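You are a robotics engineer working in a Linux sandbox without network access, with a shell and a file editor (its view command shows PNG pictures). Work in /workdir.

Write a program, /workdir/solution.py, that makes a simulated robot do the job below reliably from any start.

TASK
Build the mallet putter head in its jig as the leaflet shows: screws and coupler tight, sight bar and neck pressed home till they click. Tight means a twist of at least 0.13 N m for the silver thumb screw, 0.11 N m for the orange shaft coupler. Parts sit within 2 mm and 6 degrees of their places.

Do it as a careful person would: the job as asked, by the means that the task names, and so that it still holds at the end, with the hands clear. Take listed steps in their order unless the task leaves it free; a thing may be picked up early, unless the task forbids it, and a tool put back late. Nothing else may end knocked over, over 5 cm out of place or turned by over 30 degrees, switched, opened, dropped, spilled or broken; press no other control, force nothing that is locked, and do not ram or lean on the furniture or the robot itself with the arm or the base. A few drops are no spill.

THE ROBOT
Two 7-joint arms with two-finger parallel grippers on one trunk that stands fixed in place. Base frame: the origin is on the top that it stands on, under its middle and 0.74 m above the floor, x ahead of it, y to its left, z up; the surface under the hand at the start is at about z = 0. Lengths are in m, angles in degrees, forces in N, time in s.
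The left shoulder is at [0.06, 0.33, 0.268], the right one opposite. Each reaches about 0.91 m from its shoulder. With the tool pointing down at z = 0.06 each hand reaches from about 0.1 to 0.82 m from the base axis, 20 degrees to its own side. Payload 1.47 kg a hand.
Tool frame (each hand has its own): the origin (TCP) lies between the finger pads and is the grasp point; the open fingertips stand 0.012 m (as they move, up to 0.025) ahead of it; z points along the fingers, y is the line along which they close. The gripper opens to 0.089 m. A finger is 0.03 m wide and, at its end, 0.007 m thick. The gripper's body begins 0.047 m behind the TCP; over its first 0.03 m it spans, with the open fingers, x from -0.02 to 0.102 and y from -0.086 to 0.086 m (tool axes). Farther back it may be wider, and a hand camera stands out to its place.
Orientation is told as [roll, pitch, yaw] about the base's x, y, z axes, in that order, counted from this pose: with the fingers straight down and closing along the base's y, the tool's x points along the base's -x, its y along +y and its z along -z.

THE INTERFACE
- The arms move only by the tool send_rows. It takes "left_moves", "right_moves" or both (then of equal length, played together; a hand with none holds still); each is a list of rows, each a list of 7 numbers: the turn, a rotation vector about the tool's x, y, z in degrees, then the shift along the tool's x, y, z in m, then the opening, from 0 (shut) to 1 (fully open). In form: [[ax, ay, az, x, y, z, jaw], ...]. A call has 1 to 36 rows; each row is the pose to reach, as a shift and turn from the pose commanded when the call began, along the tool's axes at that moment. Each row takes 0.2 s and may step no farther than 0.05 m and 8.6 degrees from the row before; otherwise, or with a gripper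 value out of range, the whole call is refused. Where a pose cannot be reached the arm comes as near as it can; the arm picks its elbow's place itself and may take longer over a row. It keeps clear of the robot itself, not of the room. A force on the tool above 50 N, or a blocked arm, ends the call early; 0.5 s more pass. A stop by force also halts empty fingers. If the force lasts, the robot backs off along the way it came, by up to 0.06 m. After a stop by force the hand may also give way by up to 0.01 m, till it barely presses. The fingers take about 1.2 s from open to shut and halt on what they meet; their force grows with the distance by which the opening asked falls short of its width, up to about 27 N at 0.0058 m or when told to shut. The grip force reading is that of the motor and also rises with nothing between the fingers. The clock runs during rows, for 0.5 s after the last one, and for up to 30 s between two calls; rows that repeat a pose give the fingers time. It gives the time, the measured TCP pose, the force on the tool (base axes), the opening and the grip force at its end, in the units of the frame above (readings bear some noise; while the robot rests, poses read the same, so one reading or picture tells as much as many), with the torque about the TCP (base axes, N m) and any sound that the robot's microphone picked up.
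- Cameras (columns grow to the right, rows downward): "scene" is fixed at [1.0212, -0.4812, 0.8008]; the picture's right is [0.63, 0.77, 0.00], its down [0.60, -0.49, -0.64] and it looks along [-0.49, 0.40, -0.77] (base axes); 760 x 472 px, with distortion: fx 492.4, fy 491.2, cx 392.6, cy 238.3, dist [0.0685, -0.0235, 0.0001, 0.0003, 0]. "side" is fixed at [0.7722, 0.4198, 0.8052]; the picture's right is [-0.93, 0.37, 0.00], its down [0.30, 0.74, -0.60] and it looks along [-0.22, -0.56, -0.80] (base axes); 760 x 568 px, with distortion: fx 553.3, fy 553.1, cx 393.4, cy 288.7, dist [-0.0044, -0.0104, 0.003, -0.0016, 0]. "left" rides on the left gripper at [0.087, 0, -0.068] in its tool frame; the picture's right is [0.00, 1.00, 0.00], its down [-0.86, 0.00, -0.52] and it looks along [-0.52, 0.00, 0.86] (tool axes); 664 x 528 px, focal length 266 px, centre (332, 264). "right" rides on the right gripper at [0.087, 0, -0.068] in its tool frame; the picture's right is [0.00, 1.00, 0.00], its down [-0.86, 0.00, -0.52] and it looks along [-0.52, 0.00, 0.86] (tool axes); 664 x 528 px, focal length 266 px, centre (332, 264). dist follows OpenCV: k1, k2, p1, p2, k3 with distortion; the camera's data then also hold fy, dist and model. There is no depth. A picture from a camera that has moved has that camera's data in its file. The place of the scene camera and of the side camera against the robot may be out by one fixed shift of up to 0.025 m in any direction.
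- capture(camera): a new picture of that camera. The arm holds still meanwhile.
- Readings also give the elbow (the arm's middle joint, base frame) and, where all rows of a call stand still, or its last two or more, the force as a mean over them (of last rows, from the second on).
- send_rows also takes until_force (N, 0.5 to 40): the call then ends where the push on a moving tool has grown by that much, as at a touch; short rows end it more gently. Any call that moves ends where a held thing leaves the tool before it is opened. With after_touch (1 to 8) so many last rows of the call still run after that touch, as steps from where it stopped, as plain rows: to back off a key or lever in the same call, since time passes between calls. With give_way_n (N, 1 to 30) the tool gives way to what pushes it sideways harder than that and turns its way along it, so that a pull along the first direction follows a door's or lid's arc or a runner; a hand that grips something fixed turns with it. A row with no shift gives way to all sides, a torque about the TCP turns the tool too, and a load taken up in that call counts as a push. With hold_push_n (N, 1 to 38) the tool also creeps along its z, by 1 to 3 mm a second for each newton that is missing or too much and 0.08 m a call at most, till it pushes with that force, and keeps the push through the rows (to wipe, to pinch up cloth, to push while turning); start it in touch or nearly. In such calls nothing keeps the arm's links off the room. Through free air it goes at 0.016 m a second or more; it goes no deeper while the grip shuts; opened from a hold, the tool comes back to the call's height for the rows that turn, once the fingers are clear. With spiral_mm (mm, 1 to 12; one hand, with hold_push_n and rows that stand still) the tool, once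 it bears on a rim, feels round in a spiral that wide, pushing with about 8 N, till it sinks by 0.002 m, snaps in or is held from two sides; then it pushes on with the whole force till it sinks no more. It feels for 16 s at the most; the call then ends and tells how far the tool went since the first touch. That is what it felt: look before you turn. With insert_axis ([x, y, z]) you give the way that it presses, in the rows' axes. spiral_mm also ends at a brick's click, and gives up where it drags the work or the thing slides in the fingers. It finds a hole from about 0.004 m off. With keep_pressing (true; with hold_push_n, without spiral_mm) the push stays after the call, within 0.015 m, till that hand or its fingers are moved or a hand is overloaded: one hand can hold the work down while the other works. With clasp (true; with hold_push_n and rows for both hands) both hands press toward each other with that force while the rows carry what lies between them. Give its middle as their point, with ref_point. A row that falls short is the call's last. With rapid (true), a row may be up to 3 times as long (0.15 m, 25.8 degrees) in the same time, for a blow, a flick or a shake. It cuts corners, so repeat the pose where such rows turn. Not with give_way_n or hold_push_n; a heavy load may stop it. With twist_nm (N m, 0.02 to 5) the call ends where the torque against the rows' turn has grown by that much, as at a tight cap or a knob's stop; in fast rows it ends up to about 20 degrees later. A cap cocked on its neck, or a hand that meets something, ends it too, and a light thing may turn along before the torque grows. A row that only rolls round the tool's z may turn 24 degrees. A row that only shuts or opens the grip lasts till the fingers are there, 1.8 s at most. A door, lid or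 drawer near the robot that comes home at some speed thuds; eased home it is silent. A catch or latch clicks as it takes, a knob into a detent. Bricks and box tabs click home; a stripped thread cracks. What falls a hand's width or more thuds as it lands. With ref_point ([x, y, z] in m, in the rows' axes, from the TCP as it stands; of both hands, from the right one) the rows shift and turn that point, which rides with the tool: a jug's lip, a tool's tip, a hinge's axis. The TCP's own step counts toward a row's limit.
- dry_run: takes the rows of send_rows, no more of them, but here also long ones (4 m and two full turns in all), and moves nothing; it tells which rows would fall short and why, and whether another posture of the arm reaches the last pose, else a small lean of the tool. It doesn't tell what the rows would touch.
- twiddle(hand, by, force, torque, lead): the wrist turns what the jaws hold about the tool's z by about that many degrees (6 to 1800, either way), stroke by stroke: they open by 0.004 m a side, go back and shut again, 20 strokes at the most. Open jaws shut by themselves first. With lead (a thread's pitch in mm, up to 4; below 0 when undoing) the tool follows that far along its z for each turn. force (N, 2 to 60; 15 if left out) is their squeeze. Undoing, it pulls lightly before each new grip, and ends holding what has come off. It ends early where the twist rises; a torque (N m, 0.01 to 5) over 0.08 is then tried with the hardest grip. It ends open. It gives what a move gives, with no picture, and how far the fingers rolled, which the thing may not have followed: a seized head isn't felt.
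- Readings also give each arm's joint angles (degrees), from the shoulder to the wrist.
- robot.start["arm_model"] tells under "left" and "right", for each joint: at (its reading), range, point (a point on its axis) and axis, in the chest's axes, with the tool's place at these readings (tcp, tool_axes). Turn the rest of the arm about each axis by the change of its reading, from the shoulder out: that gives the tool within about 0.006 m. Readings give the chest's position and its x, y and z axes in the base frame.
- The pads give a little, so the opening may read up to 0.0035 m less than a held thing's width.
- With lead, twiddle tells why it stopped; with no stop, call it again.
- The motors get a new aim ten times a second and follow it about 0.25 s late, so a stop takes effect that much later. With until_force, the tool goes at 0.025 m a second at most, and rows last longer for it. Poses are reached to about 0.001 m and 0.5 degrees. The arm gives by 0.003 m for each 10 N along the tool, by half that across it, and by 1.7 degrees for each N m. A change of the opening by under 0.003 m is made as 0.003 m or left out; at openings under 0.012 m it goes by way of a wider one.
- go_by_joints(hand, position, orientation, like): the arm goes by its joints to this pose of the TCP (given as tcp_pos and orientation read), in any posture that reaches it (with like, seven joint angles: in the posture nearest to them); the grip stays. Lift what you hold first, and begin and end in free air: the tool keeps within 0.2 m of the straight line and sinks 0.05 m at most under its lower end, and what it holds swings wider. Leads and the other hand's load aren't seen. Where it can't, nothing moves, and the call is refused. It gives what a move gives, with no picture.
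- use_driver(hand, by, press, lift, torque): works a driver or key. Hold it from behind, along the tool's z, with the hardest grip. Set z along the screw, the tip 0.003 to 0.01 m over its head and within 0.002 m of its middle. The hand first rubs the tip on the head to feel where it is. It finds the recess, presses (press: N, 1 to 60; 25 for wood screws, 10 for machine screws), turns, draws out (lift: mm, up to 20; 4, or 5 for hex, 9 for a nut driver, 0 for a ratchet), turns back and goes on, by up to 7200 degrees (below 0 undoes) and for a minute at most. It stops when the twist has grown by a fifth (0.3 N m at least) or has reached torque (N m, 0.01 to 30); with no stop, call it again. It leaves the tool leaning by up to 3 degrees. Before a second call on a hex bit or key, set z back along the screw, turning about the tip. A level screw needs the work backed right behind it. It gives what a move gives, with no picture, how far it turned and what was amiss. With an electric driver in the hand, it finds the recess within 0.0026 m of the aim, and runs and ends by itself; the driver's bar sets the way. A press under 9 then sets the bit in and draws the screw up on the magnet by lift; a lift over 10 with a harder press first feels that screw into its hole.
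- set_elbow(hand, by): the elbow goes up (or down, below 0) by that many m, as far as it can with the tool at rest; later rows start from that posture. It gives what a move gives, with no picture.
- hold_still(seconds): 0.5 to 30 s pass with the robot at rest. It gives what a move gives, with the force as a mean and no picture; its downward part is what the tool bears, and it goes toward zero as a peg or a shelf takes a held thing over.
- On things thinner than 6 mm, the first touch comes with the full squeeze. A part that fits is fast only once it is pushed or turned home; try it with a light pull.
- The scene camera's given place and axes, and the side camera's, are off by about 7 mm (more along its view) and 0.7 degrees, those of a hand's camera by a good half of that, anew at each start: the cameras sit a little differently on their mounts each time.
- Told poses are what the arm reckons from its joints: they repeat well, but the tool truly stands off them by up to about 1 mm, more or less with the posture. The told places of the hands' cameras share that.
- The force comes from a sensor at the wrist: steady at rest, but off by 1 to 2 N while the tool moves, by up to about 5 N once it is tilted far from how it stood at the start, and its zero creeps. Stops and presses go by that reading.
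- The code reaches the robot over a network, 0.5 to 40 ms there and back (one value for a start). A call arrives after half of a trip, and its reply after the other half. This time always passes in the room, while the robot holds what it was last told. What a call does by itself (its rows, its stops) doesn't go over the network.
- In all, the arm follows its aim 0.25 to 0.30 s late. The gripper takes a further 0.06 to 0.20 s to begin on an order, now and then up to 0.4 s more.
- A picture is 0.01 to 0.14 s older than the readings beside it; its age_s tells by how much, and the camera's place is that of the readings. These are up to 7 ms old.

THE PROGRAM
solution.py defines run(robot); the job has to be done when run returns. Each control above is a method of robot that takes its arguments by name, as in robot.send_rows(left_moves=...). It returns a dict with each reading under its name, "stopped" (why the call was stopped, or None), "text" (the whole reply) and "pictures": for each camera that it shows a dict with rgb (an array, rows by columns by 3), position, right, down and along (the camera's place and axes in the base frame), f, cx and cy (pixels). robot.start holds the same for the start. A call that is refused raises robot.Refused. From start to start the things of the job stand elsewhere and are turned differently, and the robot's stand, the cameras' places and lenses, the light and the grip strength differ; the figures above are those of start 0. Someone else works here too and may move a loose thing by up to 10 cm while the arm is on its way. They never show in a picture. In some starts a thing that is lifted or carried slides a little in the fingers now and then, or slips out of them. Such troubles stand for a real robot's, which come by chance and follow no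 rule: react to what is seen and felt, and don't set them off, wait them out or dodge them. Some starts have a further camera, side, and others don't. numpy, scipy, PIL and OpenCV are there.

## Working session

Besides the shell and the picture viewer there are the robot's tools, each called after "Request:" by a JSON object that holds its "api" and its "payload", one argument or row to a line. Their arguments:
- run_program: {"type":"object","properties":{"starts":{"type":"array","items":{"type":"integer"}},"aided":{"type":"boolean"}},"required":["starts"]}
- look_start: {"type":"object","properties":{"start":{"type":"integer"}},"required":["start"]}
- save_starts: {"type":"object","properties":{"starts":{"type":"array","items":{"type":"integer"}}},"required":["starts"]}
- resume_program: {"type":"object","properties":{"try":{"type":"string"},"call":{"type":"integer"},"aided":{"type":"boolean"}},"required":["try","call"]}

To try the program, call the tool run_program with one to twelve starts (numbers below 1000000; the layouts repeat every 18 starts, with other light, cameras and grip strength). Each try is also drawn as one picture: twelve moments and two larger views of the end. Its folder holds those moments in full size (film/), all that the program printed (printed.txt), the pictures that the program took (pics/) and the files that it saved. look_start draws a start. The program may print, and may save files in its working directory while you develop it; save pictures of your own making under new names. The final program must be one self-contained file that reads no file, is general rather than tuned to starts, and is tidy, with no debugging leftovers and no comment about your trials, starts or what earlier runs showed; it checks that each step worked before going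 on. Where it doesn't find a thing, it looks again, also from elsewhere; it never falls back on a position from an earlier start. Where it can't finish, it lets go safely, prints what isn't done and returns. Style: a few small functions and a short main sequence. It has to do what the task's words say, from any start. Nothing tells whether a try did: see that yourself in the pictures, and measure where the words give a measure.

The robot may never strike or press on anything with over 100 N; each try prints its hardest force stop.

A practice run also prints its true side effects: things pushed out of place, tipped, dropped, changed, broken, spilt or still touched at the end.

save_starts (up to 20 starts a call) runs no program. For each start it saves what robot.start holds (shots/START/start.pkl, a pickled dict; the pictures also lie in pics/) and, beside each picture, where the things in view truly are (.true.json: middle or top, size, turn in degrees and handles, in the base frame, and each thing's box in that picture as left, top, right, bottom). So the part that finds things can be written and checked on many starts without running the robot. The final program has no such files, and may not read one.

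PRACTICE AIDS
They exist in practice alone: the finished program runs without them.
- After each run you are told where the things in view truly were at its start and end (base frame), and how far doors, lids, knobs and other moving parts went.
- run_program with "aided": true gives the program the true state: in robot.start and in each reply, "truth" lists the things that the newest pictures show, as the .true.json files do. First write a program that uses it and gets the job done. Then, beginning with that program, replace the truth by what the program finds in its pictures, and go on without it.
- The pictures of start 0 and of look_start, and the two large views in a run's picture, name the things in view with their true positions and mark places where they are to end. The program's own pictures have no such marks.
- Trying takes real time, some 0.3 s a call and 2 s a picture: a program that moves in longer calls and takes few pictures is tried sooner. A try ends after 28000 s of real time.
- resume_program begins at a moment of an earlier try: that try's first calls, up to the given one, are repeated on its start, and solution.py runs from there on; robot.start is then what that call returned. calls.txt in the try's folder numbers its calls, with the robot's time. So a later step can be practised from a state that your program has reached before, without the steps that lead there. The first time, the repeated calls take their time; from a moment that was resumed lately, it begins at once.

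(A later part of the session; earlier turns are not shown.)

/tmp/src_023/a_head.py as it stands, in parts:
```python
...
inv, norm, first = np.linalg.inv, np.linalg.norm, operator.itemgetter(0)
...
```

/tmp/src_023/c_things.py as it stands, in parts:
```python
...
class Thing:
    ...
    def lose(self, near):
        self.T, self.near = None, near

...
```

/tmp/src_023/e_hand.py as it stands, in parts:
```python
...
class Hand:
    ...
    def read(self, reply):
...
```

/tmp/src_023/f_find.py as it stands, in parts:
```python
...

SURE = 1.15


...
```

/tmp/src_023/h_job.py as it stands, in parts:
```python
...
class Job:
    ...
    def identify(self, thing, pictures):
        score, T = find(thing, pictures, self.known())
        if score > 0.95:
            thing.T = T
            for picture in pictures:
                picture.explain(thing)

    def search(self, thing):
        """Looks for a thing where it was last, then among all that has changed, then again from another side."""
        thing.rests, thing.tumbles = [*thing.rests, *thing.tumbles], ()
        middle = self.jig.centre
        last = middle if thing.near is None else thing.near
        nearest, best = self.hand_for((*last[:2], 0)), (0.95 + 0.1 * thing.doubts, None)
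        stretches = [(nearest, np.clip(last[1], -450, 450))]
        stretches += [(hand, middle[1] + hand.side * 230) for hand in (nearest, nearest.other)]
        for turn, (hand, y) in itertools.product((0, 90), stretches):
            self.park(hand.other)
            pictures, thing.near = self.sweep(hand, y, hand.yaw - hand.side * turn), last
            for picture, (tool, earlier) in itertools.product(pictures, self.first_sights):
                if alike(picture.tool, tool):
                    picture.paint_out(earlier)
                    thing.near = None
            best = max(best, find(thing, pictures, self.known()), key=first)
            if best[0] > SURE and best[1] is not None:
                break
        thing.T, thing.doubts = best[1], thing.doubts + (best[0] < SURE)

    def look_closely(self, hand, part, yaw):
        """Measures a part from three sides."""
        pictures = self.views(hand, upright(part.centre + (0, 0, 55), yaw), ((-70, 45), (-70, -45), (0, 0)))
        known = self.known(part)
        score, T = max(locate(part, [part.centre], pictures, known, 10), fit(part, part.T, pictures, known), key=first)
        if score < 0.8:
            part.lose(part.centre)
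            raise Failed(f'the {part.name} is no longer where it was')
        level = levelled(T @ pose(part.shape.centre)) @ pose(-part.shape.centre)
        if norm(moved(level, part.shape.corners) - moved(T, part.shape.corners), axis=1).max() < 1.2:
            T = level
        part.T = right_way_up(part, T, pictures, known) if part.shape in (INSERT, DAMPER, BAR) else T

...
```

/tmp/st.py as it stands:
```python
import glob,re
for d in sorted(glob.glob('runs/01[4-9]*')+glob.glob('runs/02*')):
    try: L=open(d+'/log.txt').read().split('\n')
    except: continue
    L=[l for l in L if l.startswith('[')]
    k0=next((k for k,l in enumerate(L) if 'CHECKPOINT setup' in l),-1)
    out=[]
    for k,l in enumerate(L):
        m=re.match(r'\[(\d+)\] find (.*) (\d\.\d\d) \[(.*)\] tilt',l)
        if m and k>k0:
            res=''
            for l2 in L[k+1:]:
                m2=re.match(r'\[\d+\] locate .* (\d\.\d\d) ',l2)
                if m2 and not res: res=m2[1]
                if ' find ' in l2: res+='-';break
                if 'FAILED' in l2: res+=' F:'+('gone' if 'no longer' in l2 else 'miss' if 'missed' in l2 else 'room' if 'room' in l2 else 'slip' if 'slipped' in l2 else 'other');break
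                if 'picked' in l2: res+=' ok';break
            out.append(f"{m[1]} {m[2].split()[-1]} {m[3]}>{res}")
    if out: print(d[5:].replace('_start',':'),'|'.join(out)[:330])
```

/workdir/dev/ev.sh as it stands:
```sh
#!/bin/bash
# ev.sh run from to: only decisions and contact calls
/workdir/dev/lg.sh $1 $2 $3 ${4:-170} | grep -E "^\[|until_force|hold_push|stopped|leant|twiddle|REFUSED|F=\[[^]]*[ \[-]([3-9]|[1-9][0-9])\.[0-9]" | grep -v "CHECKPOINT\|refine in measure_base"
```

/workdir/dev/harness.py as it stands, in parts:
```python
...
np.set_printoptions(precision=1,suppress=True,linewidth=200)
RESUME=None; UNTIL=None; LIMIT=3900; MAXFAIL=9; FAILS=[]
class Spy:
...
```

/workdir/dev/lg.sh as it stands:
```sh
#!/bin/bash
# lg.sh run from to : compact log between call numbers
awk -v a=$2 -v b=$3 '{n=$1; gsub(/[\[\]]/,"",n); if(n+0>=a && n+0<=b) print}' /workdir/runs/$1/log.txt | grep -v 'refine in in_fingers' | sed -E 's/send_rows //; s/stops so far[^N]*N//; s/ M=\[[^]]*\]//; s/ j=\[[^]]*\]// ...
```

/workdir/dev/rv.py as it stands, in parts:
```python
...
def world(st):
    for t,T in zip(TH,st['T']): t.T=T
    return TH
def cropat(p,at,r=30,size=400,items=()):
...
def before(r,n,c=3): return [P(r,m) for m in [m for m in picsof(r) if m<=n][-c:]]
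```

```bash
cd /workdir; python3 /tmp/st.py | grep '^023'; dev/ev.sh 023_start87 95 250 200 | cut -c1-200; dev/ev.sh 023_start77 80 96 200
```

```text
023:72 110 ferrule 1.60>0.21 F:gone|133 ferrule 1.62>1.58 ok
023:74 89 damper 1.39>1.73 ok
023:77 110 screw 1.20>1.40 ok|158 screw 0.81>-|172 screw 1.69>1.59 ok
023:78 115 bar 0.86>-|129 bar 1.38>1.66 ok
023:79 111 screw 0.72>-|125 screw 1.48>1.37 ok
023:80 146 screw 0.81>-|160 screw 0.91>-|175 screw 1.42>1.26 ok
023:84 105 weight 1.33>1.62 ok
023:86 105 weight 1.78>1.67 ok
023:87 148 coupler 1.68>1.65 F:miss|174 coupler 1.66>1.58 F:miss|199 coupler 1.71>1.55 ok
[98] in_fingers ferrule 0.61 slid [-0.3 -0. 0.3] [-0. 1.8 -0.3]
 100 t=161.9 r {'until_force': 5} p=[534.4 44. 198.2] o=[ 20.5 -41.6 76.3] F=[-1.4 0.2 -0.1] w=22.7/0.1 
[111] in_fingers ferrule 0.49 slid [ 0.1 -0.1 -0. ] [-0.1 -1.5 0. ]
[112] tool [573.7 132.6 103.6] short 0
 113 t=185.4 r {'until_force': 4} p=[573.9 132.7 104.4] o=[ -0.2 0.2 -179.9] F=[-0.6 0. 1.3] w=14.0/27.9 
[121] check ferrule 1.24 [0.2 0.1 0.8] [-0.4 1. -0.1] home True
[122] grip coupler left 19.9 w19+5 tilt90 at[-25.3 0. -7. ] final=False -> w19+8 tilt0 at[ 0. 0. 35.8] final=True
[128] locate coupler 1.54 [536.4 266.3 18.4] tilt 90.1 yaw 49.4 moved [-0.3 -0.9 0.1]
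[128] grip coupler left 20.8 w19+8 tilt84 at[24.2 0. 12.5] final=False -> None
 130 t=252.0 l {'until_force': 5} p=[531. 279.5 43.5] o=[ 15.3 5.9 143.7] F=[-0.2 -0.8 1.5] w=26.8/0.1 stopped in row 2 : FORCE
[132] FAILED Failed('the fingers missed the coupler')
[148] find coupler 1.68 [536.9 266.8 17.9] tilt 90.4 yaw -164.4
[148] grip coupler left 28.0 w19+8 tilt84 at[-24.2 0. 12.5] final=False -> None
[154] locate coupler 1.65 [536.9 266.4 18.4] tilt 90.2 yaw -128.2 moved [ 0.1 -0.3 0.5]
[154] grip coupler left 25.3 w19+5 tilt90 at[25.3 0. -7. ] final=False -> w19+8 tilt0 at[ 0. 0. 35.8] final=True
 156 t=336.4 l {'until_force': 5} p=[547.3 268.4 44.8] o=[ 17.5 0. 141.4] F=[-0.2 -0.1 1.9] w=23.7/0.1 stopped in row 2 : FORCE
 157 t=337.9 l p=[547.7 268.7 46.1] o=[ 17.5 0. 141.4] F=[-1.1 0.2 3.3] w=13.7/28.1 
[158] FAILED Failed('the fingers missed the coupler')
[174] find coupler 1.66 [537. 266.5 17.8] tilt 89.9 yaw -123.4
[174] grip coupler left 32.7 w19+5 tilt72 at[-26.5 0. 10.5] final=False -> None
[180] locate coupler 1.58 [536.9 266.1 17.6] tilt 89.3 yaw -130.7 moved [-0.1 -0.4 -0.1]
[180] grip coupler left 33.5 w19+8 tilt90 at[25.3 0. -7. ] final=False -> w19+8 tilt0 at[ 0. 0. 35.8] final=True
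 182 t=425.9 l {'until_force': 5} p=[547.9 269.3 45.8] o=[ 18.4 -0.6 141.6] F=[-0.5 -0.3 1.8] w=26.8/0.1 stopped in row 2 : FORCE
[183] FAILED Failed('the fingers missed the coupler')
[199] find coupler 1.71 [536.9 266.4 17.7] tilt 89.3 yaw -126.9
[199] grip coupler left 37.8 w19+5 tilt72 at[25.4 0. 13.8] final=False -> None
[205] locate coupler 1.55 [537.1 266.1 18.3] tilt 89.9 yaw 52.2 moved [ 0.1 -0.5 0.4]
[205] grip coupler left 36.2 w14.2+5 tilt120 at[28.1 0. 24.2] final=False -> None
 207 t=514.8 l {'until_force': 5} p=[517. 278.9 46.6] o=[ -6.4 -29.9 145. ] F=[ 0.2 -0.2 0.2] w=19.2/0.0 
 211 t=522.2 l {'until_force': 2.5} p=[455. 482.9 38.5] o=[ 0.1 -29.9 143.5] F=[0. 0.2 0.5] w=14.0/28.4 stopped in row 2 : FORCE
[213] PUT ASIDE
[213] grip coupler left 20.5 w19+8 tilt90 at[20.8 0. -7. ] final=False -> w19+8 tilt0 at[ 0. 0. 35.8] final=True
[219] locate coupler 1.78 [473.1 467.3 9.6] tilt 89.7 yaw 52.5 moved [-0.6 -0.8 -0.5]
[219] grip coupler left 20.7 w19+8 tilt90 at[-20.8 0. -7. ] final=False -> w19+8 tilt0 at[ 0. 0. 35.8] final=True
 221 t=536.0 l {'until_force': 5} p=[477.5 460.9 29.6] o=[ -6.4 -0.3 142.1] F=[0.3 0.5 0.4] w=26.4/0.0 
[232] in_fingers coupler 0.53 slid [-0. 0.1 0. ] [-0. -1.1 -0.6]
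 234 t=560.3 r {'until_force': 5} p=[524.1 44.9 210.2] o=[ 20. 41.8 -75.9] F=[-1.2 1.3 -0.4] w=26.4/0.1 
[245] in_fingers coupler 0.50 slid [-0.6 -0. -1. ] [-0.1 1.1 0. ]
[246] tool [574.1 133.1 122.1] short 0
[247] INJECT DROP at seat
[250] FAILED Failed('the coupler slipped out of the fingers')
[84] check crown 1.33 [-0. -0.1 0.1] [ 0.1 0.4 -0.2] home True
[84] grip thumb screw left 10.7 w19.4+8 tilt96 at[-21.2 0. 25.1] final=False -> None
[90] locate thumb screw 1.24 [537.7 299.5 20.2] tilt 97.8 yaw 157.3 moved [ 0.5 -0.8 -0.8]
[90] grip thumb screw left 10.6 w19.4+8 tilt96 at[-21.2 0. 25.1] final=False -> None
 92 t=158.0 l {'until_force': 5} p=[563.4 291. 37.3] o=[ -0.2 -1.7 159.1] F=[0.4 0. 0.2] w=27.7/0.0 
[94] FAILED Failed('the fingers missed the thumb screw')
```

```bash
cd /workdir; dev/ev.sh 023_start72 85 150 200 | cut -c1-200
```

```text
[85] locate ferrule 1.29 [485.9 219.7 8.9] tilt 0.7 yaw 62.4 moved [-0. -0. 0.5]
[85] grip ferrule left 0.0 w14.6+8 tilt0 at[ 0. 0. 34.8] final=True -> None
 87 t=133.9 l {'until_force': 5} p=[485.7 220.1 43.8] o=[ 0.1 0. 175.2] F=[ 0.4 0.1 -0.3] w=22.7/0.0 
[89] INJECT DROP at [344.5 63.6 40.3] leaflet {'name': 'putter leaflet', 'centre': [0.245, -0.021, 0.133], 'size': [0.42, 0.193, 0.265], 'yaw': 103.0, 'tilt': 0, 'foot_top_z': [0.0, 0.265]}
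 90 t=145.5 l {'until_force': 8} p=[384.7 64. 69.8] o=[ 49.9 0.1 -167. ] F=[ 0.7 0. -0.3] w=14.7/26.8 
 91 t=148.2 l {'until_force': 6} p=[345.3 64.4 40.2] o=[ 49.9 0.1 -167.1] F=[ 0.8 -0.1 0. ] w=14.7/26.8 
 93 t=151.4 l {'until_force': 8} p=[339.2 86.7 59.4] o=[ 49.9 0.1 -167. ] F=[ 0.8 -0.3 -0.1] w=24.8/0.0 
[94] FAILED Failed('injected')
[110] find ferrule 1.60 [334.1 46. 6.8] tilt 90.9 yaw -22.9
[111] grip ferrule right 6.2 w14.6+8 tilt90 at[20.8 0. 26.5] final=False -> w14.6+8 tilt0 at[ 0. 0. 34.8] final=True
 112 t=205.1 r {'until_force': 8} p=[369.4 23.2 61.4] o=[ 0.2 -0.1 161.4] F=[0. 0.3 0.2] w=88.8/0.1 
 114 t=209.3 r {'until_force': 8} p=[368.8 108.2 60.8] o=[ 0.2 -0.1 161.4] F=[-0.1 0.2 0. ] w=88.8/0.1 
 116 t=212.7 r {'until_force': 8} p=[369.3 43.7 61.7] o=[ -0.1 0. 161.3] F=[0. 0.3 0.1] w=88.8/0.0 
[117] locate ferrule 0.21 [342.9 37.4 18.2] tilt 141.6 yaw -30.6 moved [ 5.6 -4.3 4.6]
[117] FAILED Failed('the ferrule is no longer where it was')
[133] find ferrule 1.62 [413.9 98.6 6.7] tilt 90.1 yaw 74.5
[135] grip ferrule right 7.5 w14.6+8 tilt90 at[22.3 0. 26.5] final=False -> w14.6+8 tilt0 at[ 0. 0. 34.8] final=True
[141] locate ferrule 1.58 [414.2 98.6 7.7] tilt 90.9 yaw 72.5 moved [0.4 0. 0.9]
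[141] grip ferrule right 7.4 w14.6+8 tilt90 at[22.3 0. 26.5] final=False -> w14.6+8 tilt0 at[ 0. 0. 34.8] final=True
 143 t=254.5 r {'until_force': 5} p=[440.7 93.5 29.5] o=[ 5. -1. 164.9] F=[0.1 0.4 0.1] w=22.7/0.1 
```

```bash
cd /workdir; cat > /tmp/s6.py <<'E'
exec(open('/workdir/dev/rv.py').read())
r='023_start87'; ps=before(r,128,3); th=world(ps[-1].state); c=th[15]
items=[(t.shape,t.T) for t in th if t.T is not None and norm(t.centre-c.centre)<130]
cv2.imwrite('/workdir/v/a.png',np.vstack([np.hstack([cropat(p,c.centre,55,480,it) for p in ps]) for it in ((),items)]))
r='023_start77'; ps=before(r,90,3); th=world(ps[-1].state); c=th[10]
items=[(t.shape,t.T) for t in th if t.T is not None and norm(t.centre-c.centre)<130]
cv2.imwrite('/workdir/v/b.png',np.hstack([cropat(p,c.centre,35,400,items) for p in ps]))
E
timeout 100 python3 /tmp/s6.py; dev/lg.sh 023_start87 128 132 200; dev/lg.sh 023_start87 154 158 200;  dev/lg.sh 023_start77 91 94 200; dev/ev.sh 023_start77 110 122
```

```text
[128] locate coupler 1.54 [536.4 266.3 18.4] tilt 90.1 yaw 49.4 moved [-0.3 -0.9 0.1]
[128] grip coupler left 20.8 w19+8 tilt84 at[24.2 0. 12.5] final=False -> None
 129 t=250.2 l p=[532.3 285.9 66. ] o=[ 14.9 6. 143.7] F=[-0.2 -0.3 0.4] w=26.8/0.0 
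 130 t=252.0 l {'until_force': 5} p=[531. 279.5 43.5] o=[ 15.3 5.9 143.7] F=[-0.2 -0.8 1.5] w=26.8/0.1 stopped in row 2 : FORCE
 131 t=253.6 l p=[531.6 279.7 46.2] o=[ 15.4 5.9 143.7] F=[-1. -0.2 6. ] w=14.4/27.7 
 132 t=255.4 l p=[531.5 279.8 46.1] o=[ 15.5 5.7 143.7] F=[-0.1 0. 0.6] w=27.6/0.0 
[132] FAILED Failed('the fingers missed the coupler')
[154] locate coupler 1.65 [536.9 266.4 18.4] tilt 90.2 yaw -128.2 moved [ 0.1 -0.3 0.5]
[154] grip coupler left 25.3 w19+5 tilt90 at[25.3 0. -7. ] final=False -> w19+8 tilt0 at[ 0. 0. 35.8] final=True
 155 t=334.4 l p=[551.8 274. 66.1] o=[ 17.6 0. 141.4] F=[-0.1 -0.2 0.7] w=23.7/0.0 
 156 t=336.4 l {'until_force': 5} p=[547.3 268.4 44.8] o=[ 17.5 0. 141.4] F=[-0.2 -0.1 1.9] w=23.7/0.1 stopped in row 2 : FORCE
 157 t=337.9 l p=[547.7 268.7 46.1] o=[ 17.5 0. 141.4] F=[-1.1 0.2 3.3] w=13.7/28.1 
 158 t=339.7 l p=[548. 268.7 44.7] o=[ 17.5 0. 141.3] F=[ 0.2 -0.6 2. ] w=24.4/0.1 
[158] FAILED Failed('the fingers missed the coupler')
 91 t=156.2 l p=[564.3 289.8 62.2] o=[ -0.2 -1.7 159.1] F=[ 0. -0.1 0.2] w=27.7/0.0 
 92 t=158.0 l {'until_force': 5} p=[563.4 291. 37.3] o=[ -0.2 -1.7 159.1] F=[0.4 0. 0.2] w=27.7/0.0 
 93 t=159.5 l p=[563.4 291. 37.3] o=[ -0.2 -1.7 159.1] F=[ 0.5 -0.2 0.4] w=0.0/20.4 
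 94 t=161.1 l p=[563.4 291. 37.3] o=[ -0.2 -1.7 159.1] F=[ 0.6 -0.2 0.2] w=28.1/0.1 
[94] FAILED Failed('the fingers missed the thumb screw')
[110] find thumb screw 1.20 [500.9 335.8 21. ] tilt 95.5 yaw 63.3
[110] grip thumb screw left 8.4 w9.6+8 tilt96 at[19.2 0. -2.6] final=False -> w19.4+8 tilt0 at[ 0. 0. 43.1] final=True
[116] locate thumb screw 1.40 [501.4 336.1 22.3] tilt 97.5 yaw -151.9 moved [0.3 0.1 0.8]
[116] grip thumb screw left 8.5 w9.6+8 tilt96 at[-19.2 0. -2.6] final=False -> w19.4+8 tilt0 at[ 0. 0. 43.1] final=True
 118 t=200.1 l {'until_force': 5} p=[503. 338.4 41.2] o=[ 5.7 -1.3 137.5] F=[ 0.3 -0.4 0.2] w=17.9/0.0 
```

View /workdir/v/a.png

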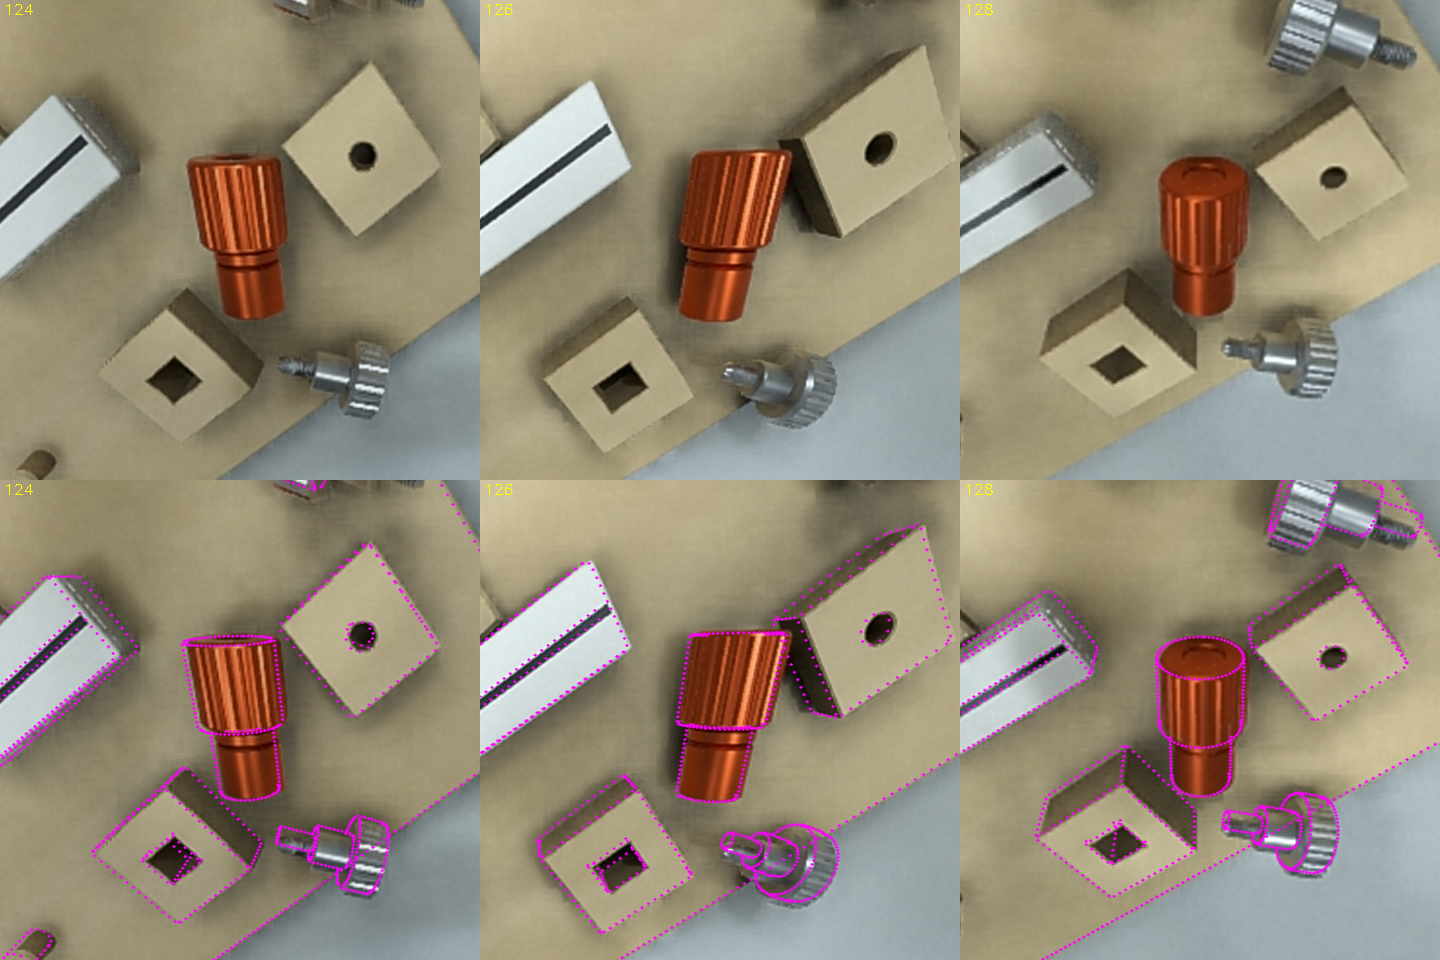

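```bash
cd /workdir; python3 - <<'E'
def sub(f,a,b):
    s=open(f).read(); assert s.count(a)==1,(f,a,s.count(a)); open(f,'w').write(s.replace(a,b))
J='src/h_job.py'
sub(J,'''        """Looks for a thing where it was last, then among all that has changed, then again from another side."""
''','''        """Looks for a thing where it was last, then among all that has changed, then again from another side.

        Each find that was weak, or did not bear a closer look, raises the score that the next one needs.
        """
''')
sub(J,"(0.95 + 0.1 * thing.doubts, None)","(LIKELY + 0.07 * thing.doubts, None)")
sub(J,"if best[0] > SURE and best[1] is not None:","if best[0] > SURE + 0.07 * thing.doubts:")
sub(J,"        if score > 0.95:\n","        if score > LIKELY:\n")
sub(J,"""        if score < 0.8:
            part.lose(part.centre)
""","""        if score < 0.8:
            part.doubts += 1
            part.lose(part.centre)
""")
sub('src/f_find.py',"SURE = 1.15\n","LIKELY, SURE = 0.95, 1.15  # scores of a find\n")
E
sed -i 's/LIMIT=3900/LIMIT=3900/' dev/harness.py; dev/build.sh dev/harness.py; python3 -c "import solution"; rm -rf /tmp/src_024; cp -r src /tmp/src_024
```

```text
(no output)
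```

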